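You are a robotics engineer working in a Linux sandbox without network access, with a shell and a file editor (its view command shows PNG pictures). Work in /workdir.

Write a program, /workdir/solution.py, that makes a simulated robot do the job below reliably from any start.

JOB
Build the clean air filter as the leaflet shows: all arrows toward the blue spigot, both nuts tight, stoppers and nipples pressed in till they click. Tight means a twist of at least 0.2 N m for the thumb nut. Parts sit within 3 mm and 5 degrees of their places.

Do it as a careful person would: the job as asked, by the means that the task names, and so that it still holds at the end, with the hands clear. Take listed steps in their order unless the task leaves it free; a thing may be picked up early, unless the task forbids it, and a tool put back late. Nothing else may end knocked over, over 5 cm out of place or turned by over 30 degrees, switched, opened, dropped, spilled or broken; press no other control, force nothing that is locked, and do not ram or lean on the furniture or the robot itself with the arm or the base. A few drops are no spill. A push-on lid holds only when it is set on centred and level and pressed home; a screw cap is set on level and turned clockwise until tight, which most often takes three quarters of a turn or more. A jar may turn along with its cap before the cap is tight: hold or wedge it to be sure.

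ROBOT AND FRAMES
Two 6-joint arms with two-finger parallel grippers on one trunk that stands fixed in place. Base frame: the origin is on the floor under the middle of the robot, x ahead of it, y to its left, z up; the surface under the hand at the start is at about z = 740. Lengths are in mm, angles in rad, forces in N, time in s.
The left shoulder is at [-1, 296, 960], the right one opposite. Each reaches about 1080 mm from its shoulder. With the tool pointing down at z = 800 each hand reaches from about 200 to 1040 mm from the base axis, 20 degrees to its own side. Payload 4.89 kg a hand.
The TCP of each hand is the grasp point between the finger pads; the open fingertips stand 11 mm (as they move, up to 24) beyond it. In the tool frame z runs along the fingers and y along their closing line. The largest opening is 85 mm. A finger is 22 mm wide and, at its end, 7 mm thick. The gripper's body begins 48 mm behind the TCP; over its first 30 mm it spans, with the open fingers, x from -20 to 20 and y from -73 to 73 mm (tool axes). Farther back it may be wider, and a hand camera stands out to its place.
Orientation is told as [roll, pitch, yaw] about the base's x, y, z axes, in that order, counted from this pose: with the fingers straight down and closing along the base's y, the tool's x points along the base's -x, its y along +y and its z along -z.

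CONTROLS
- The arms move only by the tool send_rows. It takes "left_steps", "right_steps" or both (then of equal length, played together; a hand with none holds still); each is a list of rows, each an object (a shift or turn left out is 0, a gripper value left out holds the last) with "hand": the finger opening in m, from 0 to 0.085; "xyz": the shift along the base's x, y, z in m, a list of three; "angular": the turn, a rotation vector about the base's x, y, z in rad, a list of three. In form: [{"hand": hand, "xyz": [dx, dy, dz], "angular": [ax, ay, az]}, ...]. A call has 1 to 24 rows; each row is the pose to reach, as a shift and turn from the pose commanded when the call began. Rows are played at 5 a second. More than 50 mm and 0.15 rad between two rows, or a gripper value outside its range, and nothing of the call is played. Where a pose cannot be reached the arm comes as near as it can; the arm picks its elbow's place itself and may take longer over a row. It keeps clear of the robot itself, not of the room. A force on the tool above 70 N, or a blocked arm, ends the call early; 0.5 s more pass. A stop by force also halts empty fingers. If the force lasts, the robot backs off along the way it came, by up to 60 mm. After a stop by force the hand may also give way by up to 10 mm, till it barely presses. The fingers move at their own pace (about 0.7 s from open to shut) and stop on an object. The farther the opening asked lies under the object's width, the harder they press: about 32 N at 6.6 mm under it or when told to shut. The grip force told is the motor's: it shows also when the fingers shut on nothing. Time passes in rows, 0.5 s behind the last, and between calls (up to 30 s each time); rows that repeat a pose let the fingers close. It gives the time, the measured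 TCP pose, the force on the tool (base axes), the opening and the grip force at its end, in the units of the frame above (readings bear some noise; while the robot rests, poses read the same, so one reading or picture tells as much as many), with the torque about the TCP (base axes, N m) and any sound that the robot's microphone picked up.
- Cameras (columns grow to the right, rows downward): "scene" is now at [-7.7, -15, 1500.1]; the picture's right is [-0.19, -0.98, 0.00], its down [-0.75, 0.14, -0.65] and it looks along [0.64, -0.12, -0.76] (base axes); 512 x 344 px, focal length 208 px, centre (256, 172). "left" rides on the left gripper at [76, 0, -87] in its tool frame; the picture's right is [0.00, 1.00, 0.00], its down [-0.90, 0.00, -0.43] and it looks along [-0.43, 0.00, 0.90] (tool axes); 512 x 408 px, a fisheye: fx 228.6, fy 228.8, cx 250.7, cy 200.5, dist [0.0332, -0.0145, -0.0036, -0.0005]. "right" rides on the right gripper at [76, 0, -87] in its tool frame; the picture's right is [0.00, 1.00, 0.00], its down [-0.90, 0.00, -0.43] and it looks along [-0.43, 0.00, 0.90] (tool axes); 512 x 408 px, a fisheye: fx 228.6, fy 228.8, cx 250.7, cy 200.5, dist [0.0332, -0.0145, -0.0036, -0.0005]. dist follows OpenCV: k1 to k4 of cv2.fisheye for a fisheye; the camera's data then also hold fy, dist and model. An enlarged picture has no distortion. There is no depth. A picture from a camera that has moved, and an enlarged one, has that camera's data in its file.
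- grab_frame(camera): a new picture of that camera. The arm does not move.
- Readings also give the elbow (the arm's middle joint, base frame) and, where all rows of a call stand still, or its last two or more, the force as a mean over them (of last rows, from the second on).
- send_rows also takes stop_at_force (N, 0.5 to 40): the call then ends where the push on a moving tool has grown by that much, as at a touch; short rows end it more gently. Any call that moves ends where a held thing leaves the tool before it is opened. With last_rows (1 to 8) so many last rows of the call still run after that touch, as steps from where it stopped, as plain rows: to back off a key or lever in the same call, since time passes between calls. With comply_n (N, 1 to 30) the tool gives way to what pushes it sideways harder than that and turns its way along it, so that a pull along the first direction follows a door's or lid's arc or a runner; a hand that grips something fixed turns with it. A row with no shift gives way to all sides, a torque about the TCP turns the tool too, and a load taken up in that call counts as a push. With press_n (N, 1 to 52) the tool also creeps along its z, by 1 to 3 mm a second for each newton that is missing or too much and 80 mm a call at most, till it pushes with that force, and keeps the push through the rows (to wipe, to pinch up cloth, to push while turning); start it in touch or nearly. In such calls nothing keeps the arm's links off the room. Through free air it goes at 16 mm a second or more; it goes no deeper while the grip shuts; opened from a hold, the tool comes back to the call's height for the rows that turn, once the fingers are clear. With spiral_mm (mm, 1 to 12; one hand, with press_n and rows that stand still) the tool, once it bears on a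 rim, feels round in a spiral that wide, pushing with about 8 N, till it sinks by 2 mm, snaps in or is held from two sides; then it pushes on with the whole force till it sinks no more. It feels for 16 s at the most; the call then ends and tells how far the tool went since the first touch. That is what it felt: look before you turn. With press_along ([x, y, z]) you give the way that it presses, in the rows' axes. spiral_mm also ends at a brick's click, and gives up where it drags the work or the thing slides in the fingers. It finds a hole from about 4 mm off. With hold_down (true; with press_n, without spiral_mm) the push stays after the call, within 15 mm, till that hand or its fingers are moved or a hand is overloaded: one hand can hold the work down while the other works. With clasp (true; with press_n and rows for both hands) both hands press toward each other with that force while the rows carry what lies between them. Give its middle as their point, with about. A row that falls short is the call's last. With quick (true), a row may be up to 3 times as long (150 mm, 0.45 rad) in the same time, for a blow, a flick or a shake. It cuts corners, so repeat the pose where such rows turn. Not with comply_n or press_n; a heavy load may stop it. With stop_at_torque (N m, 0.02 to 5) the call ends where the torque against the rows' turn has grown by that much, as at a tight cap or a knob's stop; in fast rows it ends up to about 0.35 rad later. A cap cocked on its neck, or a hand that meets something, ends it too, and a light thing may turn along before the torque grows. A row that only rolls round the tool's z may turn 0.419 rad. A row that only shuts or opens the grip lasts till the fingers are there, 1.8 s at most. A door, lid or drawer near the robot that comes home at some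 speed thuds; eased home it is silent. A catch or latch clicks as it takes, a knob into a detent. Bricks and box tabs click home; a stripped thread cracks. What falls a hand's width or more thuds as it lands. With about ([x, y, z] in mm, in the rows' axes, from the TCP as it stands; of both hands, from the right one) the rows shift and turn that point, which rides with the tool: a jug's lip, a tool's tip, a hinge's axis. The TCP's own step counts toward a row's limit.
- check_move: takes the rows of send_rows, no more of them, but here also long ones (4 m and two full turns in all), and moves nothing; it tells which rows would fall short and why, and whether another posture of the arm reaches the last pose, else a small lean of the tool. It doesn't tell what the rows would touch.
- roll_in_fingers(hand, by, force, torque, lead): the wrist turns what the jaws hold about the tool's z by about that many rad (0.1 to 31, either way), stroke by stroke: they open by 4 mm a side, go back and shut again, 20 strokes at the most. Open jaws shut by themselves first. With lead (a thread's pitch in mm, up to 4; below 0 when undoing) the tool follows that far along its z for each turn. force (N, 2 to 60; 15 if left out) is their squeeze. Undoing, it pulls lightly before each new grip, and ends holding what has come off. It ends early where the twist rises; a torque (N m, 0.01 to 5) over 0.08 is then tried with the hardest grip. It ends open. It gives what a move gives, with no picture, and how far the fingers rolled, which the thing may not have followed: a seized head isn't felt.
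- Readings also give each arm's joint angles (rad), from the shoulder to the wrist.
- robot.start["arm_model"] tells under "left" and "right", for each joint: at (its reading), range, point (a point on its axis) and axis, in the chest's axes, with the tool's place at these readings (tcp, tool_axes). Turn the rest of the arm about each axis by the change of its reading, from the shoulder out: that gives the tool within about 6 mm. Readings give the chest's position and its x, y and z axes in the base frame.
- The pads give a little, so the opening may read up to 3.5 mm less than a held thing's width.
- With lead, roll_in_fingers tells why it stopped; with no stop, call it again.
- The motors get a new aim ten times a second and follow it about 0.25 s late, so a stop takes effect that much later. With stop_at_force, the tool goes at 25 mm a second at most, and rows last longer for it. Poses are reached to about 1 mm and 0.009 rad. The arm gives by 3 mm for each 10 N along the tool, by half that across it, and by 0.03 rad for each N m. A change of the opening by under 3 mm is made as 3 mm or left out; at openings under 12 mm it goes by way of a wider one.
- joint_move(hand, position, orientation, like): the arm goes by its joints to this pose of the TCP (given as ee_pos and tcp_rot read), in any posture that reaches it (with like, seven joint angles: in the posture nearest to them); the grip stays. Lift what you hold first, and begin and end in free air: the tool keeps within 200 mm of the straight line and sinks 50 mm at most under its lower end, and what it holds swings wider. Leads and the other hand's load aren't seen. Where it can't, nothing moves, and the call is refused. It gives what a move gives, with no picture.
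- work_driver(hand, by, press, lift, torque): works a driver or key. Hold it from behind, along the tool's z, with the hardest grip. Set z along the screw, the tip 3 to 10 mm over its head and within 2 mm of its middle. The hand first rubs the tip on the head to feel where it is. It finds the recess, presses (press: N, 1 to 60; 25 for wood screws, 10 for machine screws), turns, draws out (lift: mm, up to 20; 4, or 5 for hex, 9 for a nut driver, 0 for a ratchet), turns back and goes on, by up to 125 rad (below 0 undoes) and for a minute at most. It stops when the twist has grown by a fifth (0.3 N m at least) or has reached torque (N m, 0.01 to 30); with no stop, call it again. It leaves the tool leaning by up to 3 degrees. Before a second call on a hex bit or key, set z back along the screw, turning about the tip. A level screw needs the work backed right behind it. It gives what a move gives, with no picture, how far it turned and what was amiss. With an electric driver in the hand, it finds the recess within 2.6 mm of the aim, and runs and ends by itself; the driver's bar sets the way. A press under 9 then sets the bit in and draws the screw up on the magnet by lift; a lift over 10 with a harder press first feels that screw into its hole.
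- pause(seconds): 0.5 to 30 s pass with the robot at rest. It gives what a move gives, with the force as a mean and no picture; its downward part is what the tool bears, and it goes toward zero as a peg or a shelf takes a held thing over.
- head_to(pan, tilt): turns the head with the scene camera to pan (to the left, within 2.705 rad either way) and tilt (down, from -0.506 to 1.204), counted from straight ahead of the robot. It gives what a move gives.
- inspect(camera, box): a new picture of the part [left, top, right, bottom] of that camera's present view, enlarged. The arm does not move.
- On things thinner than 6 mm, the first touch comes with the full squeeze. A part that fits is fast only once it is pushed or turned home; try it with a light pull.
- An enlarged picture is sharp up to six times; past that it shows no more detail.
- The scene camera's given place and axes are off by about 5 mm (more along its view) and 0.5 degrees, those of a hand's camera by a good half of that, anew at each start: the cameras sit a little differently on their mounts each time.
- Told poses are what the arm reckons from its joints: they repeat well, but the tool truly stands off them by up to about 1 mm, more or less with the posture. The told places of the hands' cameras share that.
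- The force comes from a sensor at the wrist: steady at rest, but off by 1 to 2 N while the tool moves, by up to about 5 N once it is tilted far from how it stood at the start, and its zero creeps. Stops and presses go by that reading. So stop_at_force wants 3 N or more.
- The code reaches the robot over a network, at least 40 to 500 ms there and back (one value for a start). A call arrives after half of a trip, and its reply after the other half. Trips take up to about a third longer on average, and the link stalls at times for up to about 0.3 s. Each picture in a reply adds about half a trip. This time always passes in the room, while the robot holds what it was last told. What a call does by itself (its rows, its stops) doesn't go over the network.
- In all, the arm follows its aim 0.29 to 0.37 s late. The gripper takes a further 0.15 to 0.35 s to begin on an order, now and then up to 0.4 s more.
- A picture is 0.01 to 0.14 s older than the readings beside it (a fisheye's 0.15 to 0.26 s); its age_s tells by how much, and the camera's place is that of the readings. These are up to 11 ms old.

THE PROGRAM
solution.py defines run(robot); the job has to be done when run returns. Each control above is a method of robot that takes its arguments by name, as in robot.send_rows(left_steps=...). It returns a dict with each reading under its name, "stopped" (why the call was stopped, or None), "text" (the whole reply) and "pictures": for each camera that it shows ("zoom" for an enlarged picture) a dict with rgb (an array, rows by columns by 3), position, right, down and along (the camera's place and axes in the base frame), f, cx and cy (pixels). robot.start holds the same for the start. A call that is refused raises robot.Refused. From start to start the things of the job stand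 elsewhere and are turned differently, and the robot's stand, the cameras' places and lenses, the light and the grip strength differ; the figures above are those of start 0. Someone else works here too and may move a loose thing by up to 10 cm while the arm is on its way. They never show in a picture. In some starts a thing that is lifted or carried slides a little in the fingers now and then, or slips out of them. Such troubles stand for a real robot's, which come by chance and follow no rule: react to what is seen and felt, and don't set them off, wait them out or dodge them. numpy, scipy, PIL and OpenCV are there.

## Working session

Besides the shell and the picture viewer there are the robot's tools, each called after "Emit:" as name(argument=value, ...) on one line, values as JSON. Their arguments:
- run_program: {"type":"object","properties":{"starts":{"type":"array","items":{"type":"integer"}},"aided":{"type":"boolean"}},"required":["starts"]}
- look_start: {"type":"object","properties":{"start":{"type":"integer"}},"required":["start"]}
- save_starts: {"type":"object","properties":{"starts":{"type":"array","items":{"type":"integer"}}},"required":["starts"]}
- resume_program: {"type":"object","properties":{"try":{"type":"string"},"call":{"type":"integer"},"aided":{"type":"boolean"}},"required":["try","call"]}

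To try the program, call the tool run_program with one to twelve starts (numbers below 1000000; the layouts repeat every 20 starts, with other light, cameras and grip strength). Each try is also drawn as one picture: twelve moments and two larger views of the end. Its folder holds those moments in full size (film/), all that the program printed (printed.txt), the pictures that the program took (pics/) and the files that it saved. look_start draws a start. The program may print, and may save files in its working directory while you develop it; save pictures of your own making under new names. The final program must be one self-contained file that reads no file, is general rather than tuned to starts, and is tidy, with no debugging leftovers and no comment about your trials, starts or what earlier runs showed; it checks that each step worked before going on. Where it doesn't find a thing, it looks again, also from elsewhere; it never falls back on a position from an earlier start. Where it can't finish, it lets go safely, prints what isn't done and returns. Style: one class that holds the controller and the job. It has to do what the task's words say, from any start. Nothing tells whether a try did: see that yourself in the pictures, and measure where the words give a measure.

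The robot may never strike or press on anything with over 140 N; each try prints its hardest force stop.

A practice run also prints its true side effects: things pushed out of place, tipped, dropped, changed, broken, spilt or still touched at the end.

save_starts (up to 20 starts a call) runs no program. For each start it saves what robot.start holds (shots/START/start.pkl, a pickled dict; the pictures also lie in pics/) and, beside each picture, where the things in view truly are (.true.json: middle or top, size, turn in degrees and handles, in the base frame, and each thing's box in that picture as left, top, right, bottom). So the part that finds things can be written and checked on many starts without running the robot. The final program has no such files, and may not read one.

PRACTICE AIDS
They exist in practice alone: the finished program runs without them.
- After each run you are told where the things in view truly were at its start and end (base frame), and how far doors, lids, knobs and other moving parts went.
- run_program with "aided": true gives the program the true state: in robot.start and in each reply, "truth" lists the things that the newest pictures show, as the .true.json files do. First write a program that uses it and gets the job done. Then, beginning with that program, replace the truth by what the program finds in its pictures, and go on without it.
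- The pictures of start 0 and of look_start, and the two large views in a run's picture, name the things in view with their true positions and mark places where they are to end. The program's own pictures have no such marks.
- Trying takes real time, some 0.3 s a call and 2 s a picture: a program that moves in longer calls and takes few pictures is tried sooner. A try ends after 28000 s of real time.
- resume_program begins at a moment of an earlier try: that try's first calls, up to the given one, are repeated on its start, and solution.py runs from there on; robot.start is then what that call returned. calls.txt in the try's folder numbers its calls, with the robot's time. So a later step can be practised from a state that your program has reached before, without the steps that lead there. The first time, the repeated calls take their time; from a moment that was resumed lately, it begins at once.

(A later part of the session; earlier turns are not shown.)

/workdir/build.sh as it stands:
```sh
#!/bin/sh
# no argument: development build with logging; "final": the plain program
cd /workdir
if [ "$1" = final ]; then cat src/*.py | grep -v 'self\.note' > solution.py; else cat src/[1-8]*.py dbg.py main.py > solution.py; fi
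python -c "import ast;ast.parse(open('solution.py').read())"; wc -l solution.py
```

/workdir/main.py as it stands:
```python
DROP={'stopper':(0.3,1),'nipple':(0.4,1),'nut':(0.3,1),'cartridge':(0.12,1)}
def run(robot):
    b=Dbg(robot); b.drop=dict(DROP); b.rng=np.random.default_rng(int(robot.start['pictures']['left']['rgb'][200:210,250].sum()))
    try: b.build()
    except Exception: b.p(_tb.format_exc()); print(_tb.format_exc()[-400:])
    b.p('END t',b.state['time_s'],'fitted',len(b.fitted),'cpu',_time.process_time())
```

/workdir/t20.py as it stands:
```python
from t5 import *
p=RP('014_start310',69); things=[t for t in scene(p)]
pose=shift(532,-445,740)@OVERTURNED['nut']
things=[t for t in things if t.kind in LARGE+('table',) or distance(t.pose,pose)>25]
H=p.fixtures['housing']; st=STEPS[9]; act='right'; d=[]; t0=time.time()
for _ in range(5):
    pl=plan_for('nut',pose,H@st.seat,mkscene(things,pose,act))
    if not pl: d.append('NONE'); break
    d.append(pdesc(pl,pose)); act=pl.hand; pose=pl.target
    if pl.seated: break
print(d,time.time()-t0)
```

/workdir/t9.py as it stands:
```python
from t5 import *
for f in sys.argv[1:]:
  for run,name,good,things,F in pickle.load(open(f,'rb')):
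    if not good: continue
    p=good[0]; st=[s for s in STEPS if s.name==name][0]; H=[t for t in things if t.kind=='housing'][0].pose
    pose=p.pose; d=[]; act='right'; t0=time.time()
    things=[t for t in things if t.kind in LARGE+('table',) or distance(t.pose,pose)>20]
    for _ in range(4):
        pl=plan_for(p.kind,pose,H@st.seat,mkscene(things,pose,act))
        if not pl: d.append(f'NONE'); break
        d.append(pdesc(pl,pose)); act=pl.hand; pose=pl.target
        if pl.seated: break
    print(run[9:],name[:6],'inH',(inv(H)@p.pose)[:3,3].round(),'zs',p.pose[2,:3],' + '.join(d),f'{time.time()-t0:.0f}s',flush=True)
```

```bash
cd /workdir && (timeout 550 python t5.py 0 1 2 3 4 5 6 7 8 9 > v/t5a.txt 2>&1 &) ; sleep 3; timeout 550 python t5.py 10 11 12 13 14 15 16 17 18 19 > v/t5b.txt 2>&1; sleep 10; cat v/t5a.txt v/t5b.txt | cut -c1-330
```

```text
0 med:Rw55r15>15hi/7+w16r0>0/2 sto:w16r40>50hi/10 sto:w16r40>50lo/12 sto:w16r40>50hi/10 red:Rw16r0>0/0+w16r40>50hi/11 blu:w16r40>50hi/10 10s
1 saf:Rw55r30>30hi/8+w16r0>0/2 flo:w16l15>15hi/7 sto:Rw16r0>0/2+w16r40>50hi/11 sto:w16r40>50hi/11 sto:w16r40>50hi/11 red:Rw37r0>0/6+w16r30>60hi/12 blu:Rw16l0>0/2+w16l40>50hi/10 12s
2 med:w16r30>30lo/8 saf:w16r40>40lo/9 sto:w16r40>50lo/12 sto:w16r40>50hi/10 sto:Rw16r0>0/0+w16r40>50hi/11 red:Rw16r0>0/1+w16r40>50hi/11 blu:w16r40>50hi/10 11s
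3 mes:w16r30>30lo/9 sto:Rw16l0>0/0+w16l40>50hi/10 sto:Rw16l0>0/0+w16l40>50hi/11 sto:w16r30>60hi/12 red:Rw16r0>0/1+w16r40>50hi/10 blu:w16r40>50hi/10 13s
4 mes:Rw55r15>15lo/7+w16r15>15lo/5 car:Rw16r30>30hi/5+w16r15>15hi/4 sto:Rw16r0>0/2+w16r40>50hi/11 sto:w16r30>60lo/13 sto:Rw16r0>0/0+w16r40>50hi/10 red:w16r40>50hi/10 blu:w16r40>50hi/10 12s
5 mes:w16r15>15lo/6 med:w16r30>30hi/8 flo:Rw16l0>0/2+w16r0>0/4 sto:Rw16r0>0/1+w16r40>50hi/10 sto:Rw16r0>0/0+w16r40>50hi/11 sto:Rw16r25>25lo/5+w16r40>50hi/11 red:w16r40>50hi/11 blu:Rw16r0>0/1+w16r40>50hi/11 14s
6 mes:Rw55r30>30lo/10+w16r15>15lo/5 sto:w16r40>50lo/12 sto:w16r40>50hi/10 sto:Rw16r0>0/0+w16r40>50hi/11 red:Rw16r25>25lo/5+w16r40>50hi/11 blu:w16r40>50hi/11 14s
7 saf:Rw16r0>0/0+w16r0>0/2 sto:w16l40>50hi/10 sto:w16l40>50hi/10 sto:w16r40>50hi/12 red:w16r40>50hi/10 blu:Rw37r30>30lo/12+w16r40>50hi/11 9s
8 med:Rw16r30>30lo/6+w16r0>0/2 saf:Rw55r30>30lo/8+w16r0>0/2 sto:Rw16r0>0/2+w16r40>50lo/12 sto:Rw16r0>0/1+w16r40>50lo/12 sto:w16r40>50hi/10 red:Rw37r0>0/5+w16r40>50lo/12 blu:w16r40>50hi/10 11s
9 med:w16r40>40hi/9 sto:w16r40>50hi/11 sto:w16r40>50hi/10 sto:Rw16r0>0/1+w16r40>50hi/11 red:w16r40>50hi/10 blu:Rw16r0>0/0+w16r40>50hi/11 7s
10 sto:w16r30>60hi/11 sto:w16r40>50hi/10 sto:Rw16r25>25lo/5+w16r40>50hi/10 red:Rw16r0>0/1+w16r40>50hi/10 blu:w16r40>50hi/11 10s
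11 car:w16r30>30lo/8 sto:w16r30>60hi/11 sto:w16r40>50hi/10 sto:w16r40>50hi/11 red:w16r40>50hi/10 blu:Rw16r20>20hi/3+w16r40>50hi/11 9s
12 mes:w16r15>15lo/9 sto:w16l40>50hi/11 sto:Rw16l20>20lo/5+w16l30>60hi/11 sto:w16l40>50hi/10 red:Rw19l30>30lo/9+w16r40>50hi/12 blu:w16r30>60hi/11 24s
13 mes:Rw55r15>15lo/7+w16r0>0/3 sto:w16r40>50hi/11 sto:w16r40>50hi/10 sto:w16r30>60hi/11 red:Rw16r0>0/0+w16r40>50hi/11 blu:w16r40>50hi/10 9s
14 car:Rw16r40>40lo/8+w16r0>0/2 sto:w16r40>50hi/10 sto:w16l30>60hi/13 sto:Rw16r0>0/2+w16r40>50hi/11 red:w16r40>50lo/12 blu:w16r40>50hi/10 8s
15 coa:Rw55l30>30lo/10+w16r15>15hi/5 sto:w16r30>60hi/11 sto:Rw16r25>25lo/5+w16r40>50hi/11 sto:Rw16l0>0/2+w16l40>50hi/11 red:w16l30>60hi/11 blu:Rw16l25>25hi/5+w16l40>50hi/11 9s
16 mes:w16r15>15hi/7 thu:Rw26l15>15lo/4+w26l0>0/1 sto:w16l40>50hi/10 sto:Rw16l20>20lo/3+w16l40>50hi/10 sto:w16l40>50hi/10 red:Rw19l25>25lo/10+w16r40>50hi/12 blu:Rw37r15>15hi/10+w16r30>60hi/12 29s
17 sto:w16r40>50hi/10 sto:w16r40>50hi/10 sto:w16r40>50lo/12 red:w16r40>50hi/11 blu:Rw16r0>0/0+w16r40>50hi/11 4s
18 saf:Rw55r30>30lo/10+w16r0>0/2 flo:Rw16l0>0/2+w16r0>0/4 sto:Rw16r15>15lo/4+w16r40>50hi/10 sto:w16r40>50hi/10 sto:w16r40>50hi/10 red:w16l30>60hi/13 blu:w16l50>40hi/11 5s
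19 med:w16r15>15lo/6 car:w16r30>30lo/8 sto:Rw16r0>0/0+w16r40>50hi/10 sto:Rw16r0>0/0+w16r40>50hi/11 sto:Rw16r20>20lo/3+w16r40>50hi/11 red:Rw37r0>0/5+w16r40>50hi/11 blu:w16r30>60hi/12 8s
```

```bash
cd /workdir && timeout 200 python t20.py; ls v/fallen_*; timeout 350 python t9.py v/fallen_*.pkl | cut -c1-170
```

```text
['Rw26r30>60hi/16', 'Rw26r40>50lo/9', 'w26r0>0/4'] 30.791659116744995
v/fallen_c_2_5_4_19.pkl
v/fallen_c_2_5_4_19_7_16_9_11.pkl
v/fallen_c_7_16_9_11.pkl
v/fallen_s_2_5_4_19.pkl
v/fallen_s_2_5_4_19_7_16_9_11.pkl
v/fallen_s_7_16_9_11.pkl
2 fine c inH [-181.  -72.  -38.] zs [-0.  0.  1.] w16r0>0/0 0s
2 absolu inH [-26. -95. -23.] zs [-0. -0.  1.] w16r0>0/0 0s
5 coarse inH [  13. -159.  -47.] zs [0.99 0.03 0.12] Rw55r40>43lo/11 + w16r0>0/1 0s
5 fine c inH [-252.   38.  -38.] zs [0. 0. 1.] w16r0>0/0 0s
5 mesh g inH [118. -71. -41.] zs [-0.  1.  0.] Rw60r0>0/3 + Rw16l40>50lo/10 + w16l0>0/3 1s
4 carbon inH [-257. -163.  -42.] zs [-0. -1.  0.] Rw60l0>0/5 + Rw16l40>50lo/10 + w16l0>0/1 0s
4 safety inH [188. -93. -39.] zs [-0. -0.  1.] w16r0>0/0 0s
4 absolu inH [ 132. -156.  -56.] zs [ 0.99  0.07 -0.08] Rw55r40>55lo/16 + w16r15>15lo/3 0s
19 carbon inH [-137.  113.  -60.] zs [1. 0. 0.] Rw55r0>0/4 + Rw55r40>50lo/12 + w16r0>0/1 1s
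19 flow s inH [  46. -104.  -44.] zs [ 1.  0. -0.] Rw55r30>60lo/13 + w16r0>0/3 0s
2 fine c inH [-181.  -72.  -38.] zs [0. 0. 1.] w16r0>0/0 0s
2 absolu inH [-26. -95. -23.] zs [-0.  0.  1.] w16r0>0/0 0s
5 coarse inH [  13. -159.  -47.] zs [0.99 0.03 0.12] Rw55r40>43lo/11 + w16r0>0/1 0s
5 medium inH [ 321. -253.  -41.] zs [0. 1. 0.] Rw16r0>0/1 + Rw16r40>50lo/9 + w16r0>0/1 0s
5 fine c inH [-252.   38.  -38.] zs [0. 0. 1.] w16r0>0/0 0s
5 mesh g inH [118. -71. -41.] zs [-0.  1.  0.] Rw60r0>0/3 + Rw16l40>50lo/10 + w16l0>0/3 1s
4 safety inH [188. -93. -39.] zs [-0.  0.  1.] w16r0>0/0 0s
4 absolu inH [ 132. -156.  -56.] zs [ 0.99  0.07 -0.08] Rw55r40>55lo/16 + w16r15>15lo/3 0s
4 medium inH [-26. 122. -61.] zs [ 1. -0. -0.] Rw55l40>50hi/15 + w16l0>0/0 0s
19 carbon inH [-137.  113.  -60.] zs [ 1. -0. -0.] Rw55r0>0/4 + Rw55r40>50lo/12 + w16r0>0/1 1s
19 flow s inH [  46. -104.  -44.] zs [1. 0. 0.] Rw55r30>60lo/13 + w16r0>0/3 0s
7 carbon inH [-115.  -76.  -46.] zs [-0.98  0.2  -0.03] Rw60r30>48hi/11 + Rw16r50>40hi/10 + w16r0>0/1 1s
7 flow s inH [ 45. -61. -43.] zs [ 0.73 -0.01  0.68] Rw55r0>47lo/6 + w16r0>0/3 0s
7 safety inH [ -4. -74. -27.] zs [-0.05  0.49  0.87] Rw16r3>29lo/2 + w16r0>0/1 0s
16 absolu inH [-72. 102. -38.] zs [-0. -0.  1.] w16r0>0/1 0s
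16 flow s inH [ -22. -150.  -51.] zs [ 0.96 -0.02  0.29] Rw55r30>43lo/15 + w16r0>0/3 0s
9 carbon inH [ -84. -129.  -46.] zs [0.98 0.01 0.18] Rw55r30>50lo/10 + w16r0>0/1 0s
9 safety inH [-119. -232.  -52.] zs [-0.99  0.1  -0.1 ] Rw55r50>46hi/19 + w16l30>30hi/7 1s
9 flow s inH [-41.  -3.   9.] zs [ 1.  0. -0.] Rw55r40>50lo/12 + w16r0>0/3 0s
7 medium inH [-138. -108.  -61.] zs [-1. -0.  0.] Rw55l15>15hi/12 + Rw55l30>60lo/13 + w16l0>0/1 1s
7 carbon inH [-115.  -76.  -46.] zs [-0.98  0.2  -0.03] Rw60r30>48hi/11 + Rw16r50>40hi/10 + w16r0>0/1 1s
7 flow s inH [ 45. -61. -43.] zs [ 0.73 -0.01  0.68] Rw55r0>47lo/6 + w16r0>0/3 0s
7 safety inH [ -4. -74. -27.] zs [-0.05  0.49  0.87] Rw16r3>29lo/2 + w16r0>0/1 0s
16 medium inH [-184.  -77.  -56.] zs [ 0.99 -0.13 -0.04] Rw60r2>7/4 + Rw55r40>50lo/12 + w16r0>0/1 1s
16 absolu inH [-72. 102. -38.] zs [-0. -0.  1.] w16r0>0/1 0s
16 flow s inH [ -22. -150.  -51.] zs [ 0.96 -0.02  0.29] Rw55r30>43lo/15 + w16r0>0/3 0s
9 carbon inH [ -84. -129.  -46.] zs [0.98 0.01 0.18] Rw55r30>50lo/10 + w16r0>0/1 0s
9 safety inH [-119. -232.  -52.] zs [-0.99  0.1  -0.1 ] Rw55r50>46hi/19 + w16l30>30hi/7 1s
9 flow s inH [-41.  -3.   9.] zs [ 1.  0. -0.] Rw55r40>50lo/12 + w16r0>0/3 0s
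11 mesh g inH [-88. -62. -46.] zs [0.84 0.54 0.  ] Rw60l0>57lo/10 + Rw16r40>50lo/14 + w16r0>0/3 1s
5 red ni inH [103. -18. -54.] zs [-1. -0. -0.] NONE 17s
5 thumb  inH [  38. -195.  -55.] zs [-0.65  0.    0.76] w26r40>1/6 0s
4 blue n inH [ 20.   3. -54.] zs [-1.  0.  0.] NONE 19s
19 red ni inH [-126. -144.  -60.] zs [-1. -0. -0.] w16r40>50hi/10 0s
5 red ni inH [103. -18. -53.] zs [-1.  0. -0.] NONE 17s
5 thumb  inH [  38. -195.  -55.] zs [-0.65 -0.    0.76] w26r40>0/6 0s
4 blue n inH [ 20.   3. -53.] zs [-1.  0.  0.] NONE 19s
19 red ni inH [-126. -144.  -60.] zs [-1. -0. -0.] w16r40>50hi/10 0s
7 stoppe inH [-216.   77.  -55.] zs [ 0. -0. -1.] Rw16l0>0/2 + Rw16l0>0/0 + Rw16l40>50hi/11 + w16l40>50hi/9 14s
7 stoppe inH [ 128. -112.  -61.] zs [-1.  0. -0.] Rw16r15>15hi/2 + w16r40>50lo/11 1s
7 thumb  inH [-149.  121.  -55.] zs [-1.  0.  0.] Rw26r25>25hi/8 + Rw26r40>50hi/9 + w26r0>0/0 2s
16 thumb  inH [ 108. -120.  -53.] zs [-1.  0. -0.] Rw26r40>50hi/9 + w26r0>0/0 1s
16 thumb  inH [ 107. -120.  -53.] zs [-1. -0. -0.] Rw26r40>50hi/9 + w26r0>0/0 1s
9 blue n inH [  -8. -197.  -52.] zs [-1.  0. -0.] Rw37r0>0/6 + w16r40>50hi/10 1s
7 stoppe inH [-216.   77.  -56.] zs [-0.  0. -1.] Rw16l0>0/2 + Rw16l0>0/0 + Rw16l40>50hi/11 + w16l40>50hi/9 13s
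7 stoppe inH [ 128. -112.  -61.] zs [-1.  0. -0.] Rw16r15>15hi/2 + w16r40>50lo/11 1s
7 thumb  inH [-149.  121.  -55.] zs [-1.  0.  0.] Rw26r25>25hi/9 + Rw26r40>50hi/9 + w26r0>0/0 2s
16 thumb  inH [ 107. -120.  -53.] zs [-1.  0. -0.] Rw26r40>50hi/9 + w26r0>0/0 1s
9 blue n inH [  -8. -197.  -52.] zs [-1. -0.  0.] Rw37r0>0/6 + w16r40>50hi/10 1s
```

```bash
cd /workdir && sed -i '1s/.*/DROP={}/' main.py && ./build.sh
```

```text
1844 solution.py
```

Emit:
run_program(starts=[500,501,502,503,504,505,506,507,508,509,510,511])

```text
start 500: the program ran to its end; ended at 1674 s after 605 calls; force stops 0; side effects: none; picture: runs/016_start500/film.png
truly, at the start (base frame, mm): filter housing middle [715.0, -126.0, 783.0], turned -90.0 degrees; mesh guard middle [809.0, -261.0, 770.0], turned -28.0 degrees; coarse cartridge middle [790.0, 159.0, 770.0], turned 138.0 degrees; medium cartridge middle [588.0, -522.0, 770.0], turned 95.0 degrees; fine cartridge middle [784.0, 252.0, 770.0], turned -85.0 degrees; carbon cartridge middle [615.0, -404.0, 770.0], turned -173.0 degrees; absolute cartridge middle [513.0, 101.0, 770.0], turned -88.0 degrees; safety cartridge middle [674.0, -449.0, 770.0], turned 40.0 degrees; flow straightener middle [629.0, 106.0, 770.0], turned -12.0 degrees; housing cover middle [514.0, -121.0, 755.0], turned -92.0 degrees; blanking stopper middle [487.0, -370.0, 748.0], turned -51.0 degrees; blanking stopper middle [874.0, -410.0, 748.0], turned -24.0 degrees; pressure nipple middle [547.0, -401.0, 748.0], turned 82.0 degrees; pressure nipple middle [610.0, 245.0, 748.0], turned 55.0 degrees; blanking stopper middle [504.0, -434.0, 748.0], turned -75.0 degrees; thumb nut middle [434.0, -132.0, 747.0], turned -75.0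 degrees
truly, at the end (base frame, mm): filter housing middle [715.0, -126.0, 783.0], turned -90.0 degrees; mesh guard middle [715.0, 7.0, 778.0], turned -90.0 degrees; coarse cartridge middle [714.0, -31.0, 778.0], turned -90.0 degrees; medium cartridge middle [715.0, -68.0, 778.0], turned -90.0 degrees; fine cartridge middle [715.0, -106.0, 778.0], turned -90.0 degrees; carbon cartridge middle [715.0, -145.0, 778.0], turned -89.0 degrees; absolute cartridge middle [715.0, -182.0, 778.0], turned -90.0 degrees; safety cartridge middle [714.0, -221.0, 778.0], turned -90.0 degrees; flow straightener middle [715.0, -259.0, 778.0], turned -91.0 degrees; housing cover middle [715.0, -126.0, 824.0], turned -90.0 degrees; blanking stopper middle [487.0, -370.0, 748.0], turned -51.0 degrees; blanking stopper middle [874.0, -410.0, 748.0], turned -24.0 degrees; pressure nipple middle [547.0, -401.0, 748.0], turned 82.0 degrees; pressure nipple middle [610.0, 245.0, 748.0], turned 55.0 degrees; blanking stopper middle [504.0, -434.0, 748.0], turned -75.0 degrees; thumb nut middle [715.0, 51.0, 824.0], turned -8.0 degrees
thumb nut: it slipped out of the fingers
thumb nut: it is no longer where it was
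thumb nut: it is no longer where it was
thumb nut: it is no longer where it was
thumb nut: it is no longer where it was
thumb nut: it is no longer where it was
thumb nut: it is no longer where it was
thumb nut: it is no longer where it was
thumb nut: it is no longer where it was
thumb nut: it is no longer where it was
thumb nut: it is no longer where it was
thumb nut: it is no longer where it was
thumb nut: it is no longer where it was
thumb nut: it is no longer where it was
gave up on the thumb nut
Not done: thumb nut, stopper, stopper, stopper, red nipple, blue nipple

start 501: the program ran to its end; ended at 1118 s after 408 calls; force stops 0; side effects: none; picture: runs/016_start501/film.png
truly, at the start (base frame, mm): filter housing middle [700.0, -80.0, 783.0], turned -90.0 degrees; mesh guard middle [631.0, -330.0, 770.0], turned -114.0 degrees; coarse cartridge middle [461.0, 252.0, 770.0], turned -173.0 degrees; medium cartridge middle [716.0, -344.0, 770.0], turned -152.0 degrees; fine cartridge middle [784.0, 69.0, 770.0], turned 25.0 degrees; carbon cartridge middle [747.0, -445.0, 770.0], turned -143.0 degrees; absolute cartridge middle [597.0, 153.0, 770.0], turned -119.0 degrees; safety cartridge middle [573.0, -517.0, 770.0], turned 85.0 degrees; flow straightener middle [805.0, 224.0, 770.0], turned 66.0 degrees; housing cover middle [505.0, -96.0, 755.0], turned -91.0 degrees; blanking stopper middle [583.0, -404.0, 748.0], turned 154.0 degrees; blanking stopper middle [632.0, 51.0, 748.0], turned 20.0 degrees; pressure nipple middle [741.0, 199.0, 748.0], turned -123.0 degrees; pressure nipple middle [790.0, -57.0, 748.0], turned 77.0 degrees; blanking stopper middle [429.0, -137.0, 748.0], turned -85.0 degrees; thumb nut middle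 [878.0, 183.0, 747.0], turned -68.0 degrees
truly, at the end (base frame, mm): filter housing middle [700.0, -80.0, 783.0], turned -90.0 degrees; mesh guard middle [700.0, 53.0, 778.0], turned -90.0 degrees; coarse cartridge middle [700.0, 15.0, 778.0], turned -90.0 degrees; medium cartridge middle [700.0, -23.0, 778.0], turned -90.0 degrees; fine cartridge middle [700.0, -61.0, 778.0], turned -90.0 degrees; carbon cartridge middle [700.0, -99.0, 778.0], turned -90.0 degrees; absolute cartridge middle [700.0, -137.0, 778.0], turned -90.0 degrees; safety cartridge middle [700.0, -175.0, 778.0], turned -90.0 degrees; flow straightener middle [700.0, -213.0, 778.0], turned -90.0 degrees; housing cover middle [700.0, -80.0, 824.0], turned -90.0 degrees; blanking stopper middle [700.0, -194.0, 820.0], turned 92.0 degrees; blanking stopper middle [700.0, 34.0, 820.0], turned 130.0 degrees; pressure nipple middle [700.0, -118.0, 828.0], turned -123.0 degrees; pressure nipple middle [700.0, -156.0, 828.0], turned -151.0 degrees; blanking stopper middle [700.0, -4.0, 820.0], turned -70.0 degrees; thumb nut middle [700.0, 97.0, 824.0], turned 143.0 degrees
The filter is built.

start 502: the program ran to its end; ended at 1524 s after 511 calls; force stops 0; side effects: none; picture: runs/016_start502/film.png
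truly, at the start (base frame, mm): filter housing middle [700.0, -130.0, 783.0], turned -90.0 degrees; mesh guard middle [578.0, -301.0, 770.0], turned 120.0 degrees; coarse cartridge middle [704.0, 171.0, 770.0], turned -32.0 degrees; medium cartridge middle [498.0, -551.0, 770.0], turned 64.0 degrees; fine cartridge middle [858.0, 191.0, 770.0], turned 133.0 degrees; carbon cartridge middle [565.0, -422.0, 770.0], turned -108.0 degrees; absolute cartridge middle [504.0, 208.0, 770.0], turned -120.0 degrees; safety cartridge middle [714.0, -535.0, 770.0], turned 119.0 degrees; flow straightener middle [801.0, 6.0, 770.0], turned 169.0 degrees; housing cover middle [448.0, -222.0, 755.0], turned -87.0 degrees; blanking stopper middle [523.0, -44.0, 748.0], turned 149.0 degrees; blanking stopper middle [653.0, 124.0, 748.0], turned 4.0 degrees; pressure nipple middle [509.0, 46.0, 748.0], turned -135.0 degrees; pressure nipple middle [611.0, 85.0, 748.0], turned -84.0 degrees; blanking stopper middle [797.0, -239.0, 748.0], turned -134.0 degrees; thumb nut middle [565.0, 126.0, 747.0], turned 65.0 degrees
truly, at the end (base frame, mm): filter housing middle [701.0, -130.0, 783.0], turned -90.0 degrees; mesh guard middle [700.0, 3.0, 778.0], turned -90.0 degrees; coarse cartridge middle [701.0, -35.0, 778.0], turned -90.0 degrees; medium cartridge middle [701.0, -73.0, 778.0], turned -89.0 degrees; fine cartridge middle [701.0, -111.0, 778.0], turned -90.0 degrees; carbon cartridge middle [701.0, -149.0, 778.0], turned -89.0 degrees; absolute cartridge middle [701.0, -187.0, 778.0], turned -90.0 degrees; safety cartridge middle [701.0, -225.0, 778.0], turned -89.0 degrees; flow straightener middle [702.0, -263.0, 778.0], turned -90.0 degrees; housing cover middle [701.0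, -131.0, 824.0], turned -90.0 degrees; blanking stopper middle [701.0, -55.0, 820.0], turned -174.0 degrees; blanking stopper middle [701.0, -17.0, 820.0], turned 129.0 degrees; pressure nipple middle [702.0, -169.0, 828.0], turned -91.0 degrees; pressure nipple middle [702.0, -207.0, 828.0], turned -94.0 degrees; blanking stopper middle [702.0, -245.0, 820.0], turned 123.0 degrees; thumb nut middle [700.0, 47.0, 824.0], turned -51.0 degrees
medium cartridge: stopped in row 13 (right hand): the held thing left the tool; the commanded pose is now the measured one
The filter is built.

start 503: the program ran to its end; ended at 1060 s after 402 calls; force stops 0; side effects: none; picture: runs/016_start503/film.png
truly, at the start (base frame, mm): filter housing middle [654.0, -76.0, 783.0], turned -90.0 degrees; mesh guard middle [555.0, -484.0, 770.0], turned 52.0 degrees; coarse cartridge middle [571.0, 341.0, 770.0], turned -109.0 degrees; medium cartridge middle [507.0, -316.0, 770.0], turned -142.0 degrees; fine cartridge middle [753.0, -64.0, 770.0], turned -165.0 degrees; carbon cartridge middle [394.0, -308.0, 770.0], turned -70.0 degrees; absolute cartridge middle [571.0, 197.0, 770.0], turned 178.0 degrees; safety cartridge middle [678.0, -411.0, 770.0], turned 167.0 degrees; flow straightener middle [689.0, 252.0, 770.0], turned -2.0 degrees; housing cover middle [420.0, -71.0, 755.0], turned -94.0 degrees; blanking stopper middle [753.0, 167.0, 748.0], turned 11.0 degrees; blanking stopper middle [530.0, -217.0, 748.0], turned 139.0 degrees; pressure nipple middle [545.0, 109.0, 748.0], turned 172.0 degrees; pressure nipple middle [736.0, 107.0, 748.0], turned -172.0 degrees; blanking stopper middle [799.0, -356.0, 748.0], turned -60.0 degrees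; thumb nut middle [750.0, 348.0, 747.0], turned -55.0 degrees
truly, at the end (base frame, mm): filter housing middle [654.0, -76.0, 783.0], turned -91.0 degrees; mesh guard middle [655.0, 57.0, 778.0], turned -91.0 degrees; coarse cartridge middle [655.0, 19.0, 778.0], turned -90.0 degrees; medium cartridge middle [654.0, -19.0, 778.0], turned -91.0 degrees; fine cartridge middle [654.0, -57.0, 778.0], turned -90.0 degrees; carbon cartridge middle [653.0, -94.0, 778.0], turned -91.0 degrees; absolute cartridge middle [653.0, -132.0, 778.0], turned -91.0 degrees; safety cartridge middle [652.0, -171.0, 778.0], turned -91.0 degrees; flow straightener middle [652.0, -209.0, 778.0], turned -90.0 degrees; housing cover middle [653.0, -77.0, 824.0], turned -91.0 degrees; blanking stopper middle [655.0, 37.0, 820.0], turned -102.0 degrees; blanking stopper middle [654.0, -1.0, 820.0], turned -98.0 degrees; pressure nipple middle [653.0, -115.0, 828.0], turned -91.0 degrees; pressure nipple middle [652.0, -153.0, 828.0], turned -93.0 degrees; blanking stopper middle [652.0, -191.0, 820.0], turned -90.0 degrees; thumb nut middle [656.0, 101.0, 824.0], turned 178.0 degrees
The filter is built.

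start 504: the program ran to its end; ended at 1123 s after 417 calls; force stops 0; side effects: none; picture: runs/016_start504/film.png
truly, at the start (base frame, mm): filter housing middle [750.0, -80.0, 783.0], turned -90.0 degrees; mesh guard middle [626.0, -470.0, 770.0], turned 101.0 degrees; coarse cartridge middle [559.0, 196.0, 770.0], turned 53.0 degrees; medium cartridge middle [700.0, -407.0, 770.0], turned -28.0 degrees; fine cartridge middle [481.0, 72.0, 770.0], turned 118.0 degrees; carbon cartridge middle [692.0, -483.0, 770.0], turned -35.0 degrees; absolute cartridge middle [943.0, 332.0, 770.0], turned 58.0 degrees; safety cartridge middle [856.0, -341.0, 770.0], turned -162.0 degrees; flow straightener middle [839.0, -179.0, 770.0], turned 25.0 degrees; housing cover middle [535.0, -160.0, 755.0], turned 80.0 degrees; blanking stopper middle [693.0, -337.0, 748.0], turned 139.0 degrees; blanking stopper middle [618.0, 181.0, 748.0], turned 125.0 degrees; pressure nipple middle [642.0, -262.0, 748.0], turned 101.0 degrees; pressure nipple middle [731.0, 194.0, 748.0], turned 179.0 degrees; blanking stopper middle [855.0, -233.0, 748.0], turned 18.0 degrees; thumb nut middle [587.0, 318.0, 747.0], turned 57.0 degrees
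truly, at the end (base frame, mm): filter housing middle [750.0, -80.0, 783.0], turned -90.0 degrees; mesh guard middle [749.0, 52.0, 778.0], turned -90.0 degrees; coarse cartridge middle [750.0, 15.0, 778.0], turned -90.0 degrees; medium cartridge middle [750.0, -23.0, 778.0], turned -90.0 degrees; fine cartridge middle [750.0, -61.0, 778.0], turned -90.0 degrees; carbon cartridge middle [749.0, -99.0, 778.0], turned -90.0 degrees; absolute cartridge middle [750.0, -137.0, 778.0], turned -90.0 degrees; safety cartridge middle [749.0, -175.0, 778.0], turned -90.0 degrees; flow straightener middle [750.0, -213.0, 778.0], turned -90.0 degrees; housing cover middle [750.0, -81.0, 824.0], turned -90.0 degrees; blanking stopper middle [749.0, -195.0, 820.0], turned 127.0 degrees; blanking stopper middle [750.0, 33.0, 820.0], turned -146.0 degrees; pressure nipple middle [749.0, -119.0, 828.0], turned -91.0 degrees; pressure nipple middle [749.0, -157.0, 828.0], turned -91.0 degrees; blanking stopper middle [750.0, -5.0, 820.0], turned -61.0 degrees; thumb nut middle [750.0, -257.0, 824.0], turned 150.0 degrees
The filter is built.

start 505: the program ran to its end; ended at 1288 s after 496 calls; force stops 0; side effects: none; picture: runs/016_start505/film.png
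truly, at the start (base frame, mm): filter housing middle [707.0, -141.0, 783.0], turned -92.0 degrees; mesh guard middle [824.0, -526.0, 770.0], turned -164.0 degrees; coarse cartridge middle [611.0, 232.0, 770.0], turned -135.0 degrees; medium cartridge middle [683.0, -494.0, 770.0], turned 85.0 degrees; fine cartridge middle [526.0, 149.0, 770.0], turned 101.0 degrees; carbon cartridge middle [556.0, -352.0, 770.0], turned -101.0 degrees; absolute cartridge middle [586.0, 90.0, 770.0], turned 167.0 degrees; safety cartridge middle [591.0, -280.0, 770.0], turned 126.0 degrees; flow straightener middle [721.0, 300.0, 770.0], turned 133.0 degrees; housing cover middle [500.0, -130.0, 755.0], turned -90.0 degrees; blanking stopper middle [806.0, -315.0, 748.0], turned -52.0 degrees; blanking stopper middle [528.0, -408.0, 748.0], turned 112.0 degrees; pressure nipple middle [718.0, -410.0, 748.0], turned 64.0 degrees; pressure nipple middle [476.0, 106.0, 748.0], turned -42.0 degrees; blanking stopper middle [658.0, -392.0, 748.0], turned 174.0 degrees; thumb nut middle [429.0, 18.0, 747.0], turned -10.0 degrees
truly, at the end (base frame, mm): filter housing middle [707.0, -141.0, 783.0], turned -93.0 degrees; coarse cartridge middle [711.0, -46.0, 778.0], turned -92.0 degrees; medium cartridge middle [709.0, -84.0, 778.0], turned -93.0 degrees; fine cartridge middle [708.0, -122.0, 778.0], turned -93.0 degrees; carbon cartridge middle [706.0, -159.0, 778.0], turned -93.0 degrees; absolute cartridge middle [704.0, -198.0, 778.0], turned -93.0 degrees; safety cartridge middle [703.0, -236.0, 778.0], turned -92.0 degrees; flow straightener middle [701.0, -274.0, 778.0], turned -93.0 degrees; housing cover middle [707.0, -140.0, 824.0], turned -93.0 degrees; blanking stopper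 middle [711.0, -64.0, 820.0], turned 144.0 degrees; blanking stopper middle [701.0, -254.0, 820.0], turned 93.0 degrees; pressure nipple middle [705.0, -178.0, 828.0], turned -77.0 degrees; pressure nipple middle [703.0, -216.0, 828.0], turned -94.0 degrees; blanking stopper middle [713.0, -26.0, 820.0], turned 116.0 degrees; thumb nut middle [715.0, 36.0, 824.0], turned -117.0 degrees; thumb nut middle [699.0, -318.0, 824.0], turned -50.0 degrees
mesh guard: it is not seen in its place
stopper: it is not seen between the fingers
stopper: the fingers did not close on it
The filter is built.

start 506: the program ran to its end; ended at 1592 s after 569 calls; force stops 0; side effects: none; picture: runs/016_start506/film.png
truly, at the start (base frame, mm): filter housing middle [700.0, -80.0, 783.0], turned -90.0 degrees; mesh guard middle [617.0, -493.0, 770.0], turned 108.0 degrees; coarse cartridge middle [605.0, 251.0, 770.0], turned 36.0 degrees; medium cartridge middle [814.0, -370.0, 770.0], turned 99.0 degrees; fine cartridge middle [761.0, 239.0, 770.0], turned -26.0 degrees; carbon cartridge middle [500.0, -394.0, 770.0], turned 134.0 degrees; absolute cartridge middle [448.0, 108.0, 770.0], turned -172.0 degrees; safety cartridge middle [779.0, -151.0, 770.0], turned 11.0 degrees; flow straightener middle [786.0, -27.0, 770.0], turned 178.0 degrees; housing cover middle [513.0, -92.0, 755.0], turned -90.0 degrees; blanking stopper middle [517.0, -328.0, 748.0], turned -157.0 degrees; blanking stopper middle [566.0, -422.0, 748.0], turned -50.0 degrees; pressure nipple middle [695.0, 193.0, 748.0], turned -170.0 degrees; pressure nipple middle [799.0, 80.0, 748.0], turned 62.0 degrees; blanking stopper middle [604.0, -343.0, 748.0], turned -179.0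 degrees; thumb nut middle [615.0, 152.0, 747.0], turned 72.0 degrees
truly, at the end (base frame, mm): filter housing middle [699.0, -80.0, 783.0], turned -90.0 degrees; mesh guard middle [700.0, 53.0, 778.0], turned -90.0 degrees; coarse cartridge middle [699.0, 15.0, 778.0], turned -90.0 degrees; medium cartridge middle [700.0, -23.0, 778.0], turned -90.0 degrees; fine cartridge middle [699.0, -61.0, 778.0], turned -90.0 degrees; carbon cartridge middle [699.0, -99.0, 778.0], turned -90.0 degrees; absolute cartridge middle [699.0, -137.0, 778.0], turned -90.0 degrees; safety cartridge middle [699.0, -175.0, 778.0], turned -90.0 degrees; flow straightener middle [699.0, -213.0, 778.0], turned -90.0 degrees; housing cover middle [699.0, -80.0, 824.0], turned -90.0 degrees; blanking stopper middle [699.0, -4.0, 820.0], turned -59.0 degrees; blanking stopper middle [699.0, -194.0, 820.0], turned 110.0 degrees; pressure nipple middle [699.0, -118.0, 828.0], turned -89.0 degrees; pressure nipple middle [699.0, -156.0, 828.0], turned -78.0 degrees; blanking stopper middle [699.0, 34.0, 820.0], turned 146.0 degrees; thumb nut middle [700.0, 97.0, 824.0], turned -44.0 degrees
mesh guard: it is no longer where it was
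thumb nut: the fingers did not close on it
stopper: it is not seen between the fingers
The filter is built.

start 507: the program ran to its end; ended at 1112 s after 401 calls; force stops 0; side effects: none; picture: runs/016_start507/film.png
truly, at the start (base frame, mm): filter housing middle [700.0, -80.0, 783.0], turned -90.0 degrees; mesh guard middle [522.0, -398.0, 770.0], turned 81.0 degrees; coarse cartridge middle [545.0, 326.0, 770.0], turned -153.0 degrees; medium cartridge middle [838.0, -322.0, 770.0], turned 97.0 degrees; fine cartridge middle [587.0, 242.0, 770.0], turned -13.0 degrees; carbon cartridge middle [786.0, -201.0, 770.0], turned 79.0 degrees; absolute cartridge middle [504.0, 256.0, 770.0], turned -36.0 degrees; safety cartridge middle [679.0, -400.0, 770.0], turned 75.0 degrees; flow straightener middle [557.0, 121.0, 770.0], turned -107.0 degrees; housing cover middle [461.0, -90.0, 755.0], turned -90.0 degrees; blanking stopper middle [530.0, -132.0, 748.0], turned -91.0 degrees; blanking stopper middle [541.0, 72.0, 748.0], turned -18.0 degrees; pressure nipple middle [633.0, -30.0, 748.0], turned -73.0 degrees; pressure nipple middle [652.0, 239.0, 748.0], turned 156.0 degrees; blanking stopper middle [582.0, -519.0, 748.0], turned -136.0 degrees; thumb nut middle [805.0, 159.0, 747.0], turned -173.0 degrees
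truly, at the end (base frame, mm): filter housing middle [699.0, -80.0, 783.0], turned -90.0 degrees; mesh guard middle [700.0, 53.0, 778.0], turned -90.0 degrees; coarse cartridge middle [700.0, 15.0, 778.0], turned -90.0 degrees; fine cartridge middle [700.0, -61.0, 778.0], turned -90.0 degrees; carbon cartridge middle [699.0, -99.0, 778.0], turned -90.0 degrees; absolute cartridge middle [699.0, -137.0, 778.0], turned -90.0 degrees; safety cartridge middle [699.0, -175.0, 778.0], turned -90.0 degrees; flow straightener middle [699.0, -213.0, 778.0], turned -90.0 degrees; housing cover middle [700.0, -80.0, 824.0], turned -90.0 degrees; blanking stopper middle [700.0, -4.0, 820.0], turned -72.0 degrees; blanking stopper middle [700.0, 34.0, 820.0], turned 128.0 degrees; pressure nipple middle [699.0, -118.0, 828.0], turned -168.0 degrees; pressure nipple middle [699.0, -156.0, 828.0], turned -119.0 degrees; blanking stopper middle [699.0, -194.0, 820.0], turned 110.0 degrees; thumb nut middle [700.0, 97.0, 824.0], turned -102.0 degrees; thumb nut middle [699.0, -257.0, 824.0], turned 114.0 degrees
safety cartridge: stopped in row 10 (right hand): the held thing left the tool; the commanded pose is now the measured one
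The filter is built.

start 508: the program ran to its end; ended at 1316 s after 506 calls; force stops 0; side effects: none; picture: runs/016_start508/film.png
truly, at the start (base frame, mm): filter housing middle [738.0, -147.0, 783.0], turned -89.0 degrees; mesh guard middle [483.0, -224.0, 770.0], turned 158.0 degrees; coarse cartridge middle [516.0, 181.0, 770.0], turned -41.0 degrees; medium cartridge middle [639.0, -528.0, 770.0], turned 67.0 degrees; fine cartridge middle [796.0, 116.0, 770.0], turned -139.0 degrees; carbon cartridge middle [862.0, -464.0, 770.0], turned 57.0 degrees; absolute cartridge middle [589.0, 187.0, 770.0], turned -106.0 degrees; safety cartridge middle [737.0, -555.0, 770.0], turned 119.0 degrees; flow straightener middle [684.0, 154.0, 770.0], turned -78.0 degrees; housing cover middle [550.0, -130.0, 755.0], turned -90.0 degrees; blanking stopper middle [809.0, -396.0, 748.0], turned 50.0 degrees; blanking stopper middle [733.0, 112.0, 748.0], turned -68.0 degrees; pressure nipple middle [477.0, -88.0, 748.0], turned 133.0 degrees; pressure nipple middle [829.0, -33.0, 748.0], turned 92.0 degrees; blanking stopper middle [568.0, -357.0, 748.0], turned -33.0 degrees; thumb nut middle [707.0, 253.0, 747.0], turned -177.0 degrees
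truly, at the end (base frame, mm): filter housing middle [738.0, -147.0, 783.0], turned -89.0 degrees; mesh guard middle [735.0, -14.0, 778.0], turned -88.0 degrees; coarse cartridge middle [736.0, -52.0, 778.0], turned -89.0 degrees; medium cartridge middle [737.0, -90.0, 778.0], turned -89.0 degrees; fine cartridge middle [737.0, -128.0, 778.0], turned -89.0 degrees; carbon cartridge middle [738.0, -166.0, 778.0], turned -88.0 degrees; absolute cartridge middle [739.0, -203.0, 778.0], turned -89.0 degrees; safety cartridge middle [739.0, -241.0, 778.0], turned -89.0 degrees; flow straightener middle [740.0, -279.0, 778.0], turned -89.0 degrees; housing cover middle [737.0, -146.0, 824.0], turned -89.0 degrees; blanking stopper middle [736.0, -70.0, 820.0], turned -179.0 degrees; blanking stopper middle [735.0, -32.0, 820.0], turned -154.0 degrees; pressure nipple middle [738.0, -184.0, 828.0], turned -88.0 degrees; pressure nipple middle [739.0, -222.0, 828.0], turned -100.0 degrees; blanking stopper middle [740.0, -260.0, 820.0], turned 110.0 degrees; thumb nut middle [742.0, -324.0, 824.0], turned 59.0 degrees
coarse cartridge: stopped in row 6 (left hand): the held thing left the tool; the commanded pose is now the measured one
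thumb nut: stopped in row 6 (right hand): the held thing left the tool; the commanded pose is now the measured one
The filter is built.

start 509: the program ran to its end; ended at 1040 s after 387 calls; force stops 0; side effects: none; picture: runs/016_start509/film.png
truly, at the start (base frame, mm): filter housing middle [696.0, -196.0, 783.0], turned -84.0 degrees; mesh guard middle [735.0, -456.0, 770.0], turned 2.0 degrees; coarse cartridge middle [794.0, -34.0, 770.0], turned -179.0 degrees; medium cartridge middle [592.0, -620.0, 770.0], turned 77.0 degrees; fine cartridge middle [587.0, 56.0, 770.0], turned -47.0 degrees; carbon cartridge middle [662.0, -460.0, 770.0], turned 35.0 degrees; absolute cartridge middle [647.0, 71.0, 770.0], turned 174.0 degrees; safety cartridge middle [573.0, -495.0, 770.0], turned 103.0 degrees; flow straightener middle [620.0, 189.0, 770.0], turned 108.0 degrees; housing cover middle [500.0, -180.0, 755.0], turned -90.0 degrees; blanking stopper middle [435.0, -184.0, 748.0], turned 146.0 degrees; blanking stopper middle [534.0, -448.0, 748.0], turned -21.0 degrees; pressure nipple middle [591.0, -418.0, 748.0], turned 56.0 degrees; pressure nipple middle [573.0, -22.0, 748.0], turned 159.0 degrees; blanking stopper middle [794.0, -456.0, 748.0], turned 89.0 degrees; thumb nut middle [724.0, 79.0, 747.0], turned 131.0 degrees
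truly, at the end (base frame, mm): filter housing middle [696.0, -196.0, 783.0], turned -84.0 degrees; mesh guard middle [683.0, -64.0, 778.0], turned -84.0 degrees; coarse cartridge middle [687.0, -102.0, 778.0], turned -84.0 degrees; medium cartridge middle [690.0, -139.0, 778.0], turned -84.0 degrees; fine cartridge middle [694.0, -177.0, 778.0], turned -84.0 degrees; carbon cartridge middle [697.0, -215.0, 778.0], turned -85.0 degrees; absolute cartridge middle [702.0, -253.0, 778.0], turned -84.0 degrees; safety cartridge middle [705.0, -291.0, 778.0], turned -85.0 degrees; flow straightener middle [709.0, -329.0, 778.0], turned -85.0 degrees; housing cover middle [697.0, -196.0, 824.0], turned -85.0 degrees; blanking stopper middle [686.0, -83.0, 820.0], turned -85.0 degrees; blanking stopper middle [707.0, -310.0, 820.0], turned -103.0 degrees; pressure nipple middle [700.0, -234.0, 828.0], turned -127.0 degrees; pressure nipple middle [704.0, -272.0, 828.0], turned -105.0 degrees; thumb nut middle [679.0, -20.0, 824.0], turned -162.0 degrees; thumb nut middle [713.0, -372.0, 824.0], turned 169.0 degrees
The filter is built.

start 510: the program ran to its end; ended at 1105 s after 415 calls; force stops 0; side effects: none; picture: runs/016_start510/film.png
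truly, at the start (base frame, mm): filter housing middle [639.0, -86.0, 783.0], turned -92.0 degrees; mesh guard middle [440.0, -417.0, 770.0], turned 51.0 degrees; coarse cartridge middle [690.0, 208.0, 770.0], turned -124.0 degrees; medium cartridge middle [809.0, -345.0, 770.0], turned 107.0 degrees; fine cartridge middle [549.0, 183.0, 770.0], turned -65.0 degrees; carbon cartridge middle [768.0, -267.0, 770.0], turned 174.0 degrees; absolute cartridge middle [735.0, 5.0, 770.0], turned -117.0 degrees; safety cartridge middle [633.0, -473.0, 770.0], turned -175.0 degrees; flow straightener middle [454.0, 180.0, 770.0], turned 115.0 degrees; housing cover middle [430.0, -119.0, 755.0], turned 98.0 degrees; blanking stopper middle [476.0, 311.0, 748.0], turned 164.0 degrees; blanking stopper middle [533.0, -261.0, 748.0], turned -42.0 degrees; pressure nipple middle [428.0, 116.0, 748.0], turned 66.0 degrees; pressure nipple middle [733.0, 78.0, 748.0], turned -147.0 degrees; blanking stopper middle [630.0, -343.0, 748.0], turned -21.0 degrees; thumb nut middle [761.0, -151.0, 747.0], turned 78.0 degrees
truly, at the end (base frame, mm): filter housing middle [639.0, -86.0, 783.0], turned -92.0 degrees; mesh guard middle [644.0, 47.0, 778.0], turned -92.0 degrees; coarse cartridge middle [642.0, 8.0, 778.0], turned -92.0 degrees; fine cartridge middle [640.0, -67.0, 778.0], turned -92.0 degrees; carbon cartridge middle [638.0, -105.0, 778.0], turned -92.0 degrees; absolute cartridge middle [637.0, -143.0, 778.0], turned -92.0 degrees; safety cartridge middle [636.0, -181.0, 778.0], turned -92.0 degrees; flow straightener middle [635.0, -219.0, 778.0], turned -92.0 degrees; housing cover middle [639.0, -86.0, 824.0], turned -92.0 degrees; blanking stopper middle [635.0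, -200.0, 820.0], turned -85.0 degrees; blanking stopper middle [643.0, 28.0, 820.0], turned 129.0 degrees; pressure nipple middle [638.0, -124.0, 828.0], turned -93.0 degrees; pressure nipple middle [637.0, -162.0, 828.0], turned -78.0 degrees; blanking stopper middle [642.0, -10.0, 820.0], turned 87.0 degrees; thumb nut middle [645.0, 91.0, 824.0], turned 124.0 degrees; thumb nut middle [633.0, -263.0, 824.0], turned -46.0 degrees
stopper: it is not seen between the fingers
The filter is built.

start 511: the program ran to its end; ended at 1015 s after 368 calls; force stops 0; side effects: none; picture: runs/016_start511/film.png
truly, at the start (base frame, mm): filter housing middle [600.0, -180.0, 783.0], turned -90.0 degrees; mesh guard middle [695.0, -474.0, 770.0], turned -143.0 degrees; coarse cartridge middle [591.0, 84.0, 770.0], turned -88.0 degrees; medium cartridge middle [472.0, -472.0, 770.0], turned -178.0 degrees; fine cartridge middle [468.0, 234.0, 770.0], turned -9.0 degrees; carbon cartridge middle [767.0, -616.0, 770.0], turned 136.0 degrees; absolute cartridge middle [783.0, 151.0, 770.0], turned 123.0 degrees; safety cartridge middle [490.0, -394.0, 770.0], turned -126.0 degrees; flow straightener middle [416.0, 146.0, 770.0], turned -139.0 degrees; housing cover middle [392.0, -186.0, 755.0], turned -91.0 degrees; blanking stopper middle [684.0, -225.0, 748.0], turned 132.0 degrees; blanking stopper middle [325.0, -53.0, 748.0], turned 33.0 degrees; pressure nipple middle [684.0, -140.0, 748.0], turned -88.0 degrees; pressure nipple middle [581.0, 165.0, 748.0], turned 157.0 degrees; blanking stopper middle [616.0, -503.0, 748.0], turned -156.0 degrees; thumb nut middle [450.0, 70.0, 747.0], turned 18.0 degrees
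truly, at the end (base frame, mm): filter housing middle [599.0, -180.0, 783.0], turned -90.0 degrees; mesh guard middle [599.0, -47.0, 778.0], turned -90.0 degrees; coarse cartridge middle [600.0, -85.0, 778.0], turned -90.0 degrees; medium cartridge middle [599.0, -123.0, 778.0], turned -90.0 degrees; fine cartridge middle [599.0, -161.0, 778.0], turned -90.0 degrees; carbon cartridge middle [599.0, -199.0, 778.0], turned -90.0 degrees; absolute cartridge middle [599.0, -237.0, 778.0], turned -90.0 degrees; safety cartridge middle [599.0, -275.0, 778.0], turned -90.0 degrees; flow straightener middle [599.0, -312.0, 778.0], turned -90.0 degrees; housing cover middle [599.0, -179.0, 824.0], turned -90.0 degrees; blanking stopper middle [599.0, -103.0, 820.0], turned -89.0 degrees; pressure nipple middle [599.0, -217.0, 828.0], turned -104.0 degrees; pressure nipple middle [599.0, -255.0, 828.0], turned -111.0 degrees; blanking stopper middle [599.0, -293.0, 820.0], turned 108.0 degrees; thumb nut middle [599.0, -357.0, 824.0], turned -128.0 degrees; thumb nut middle [600.0, -3.0, 824.0], turned 155.0 degrees
The filter is built.
```

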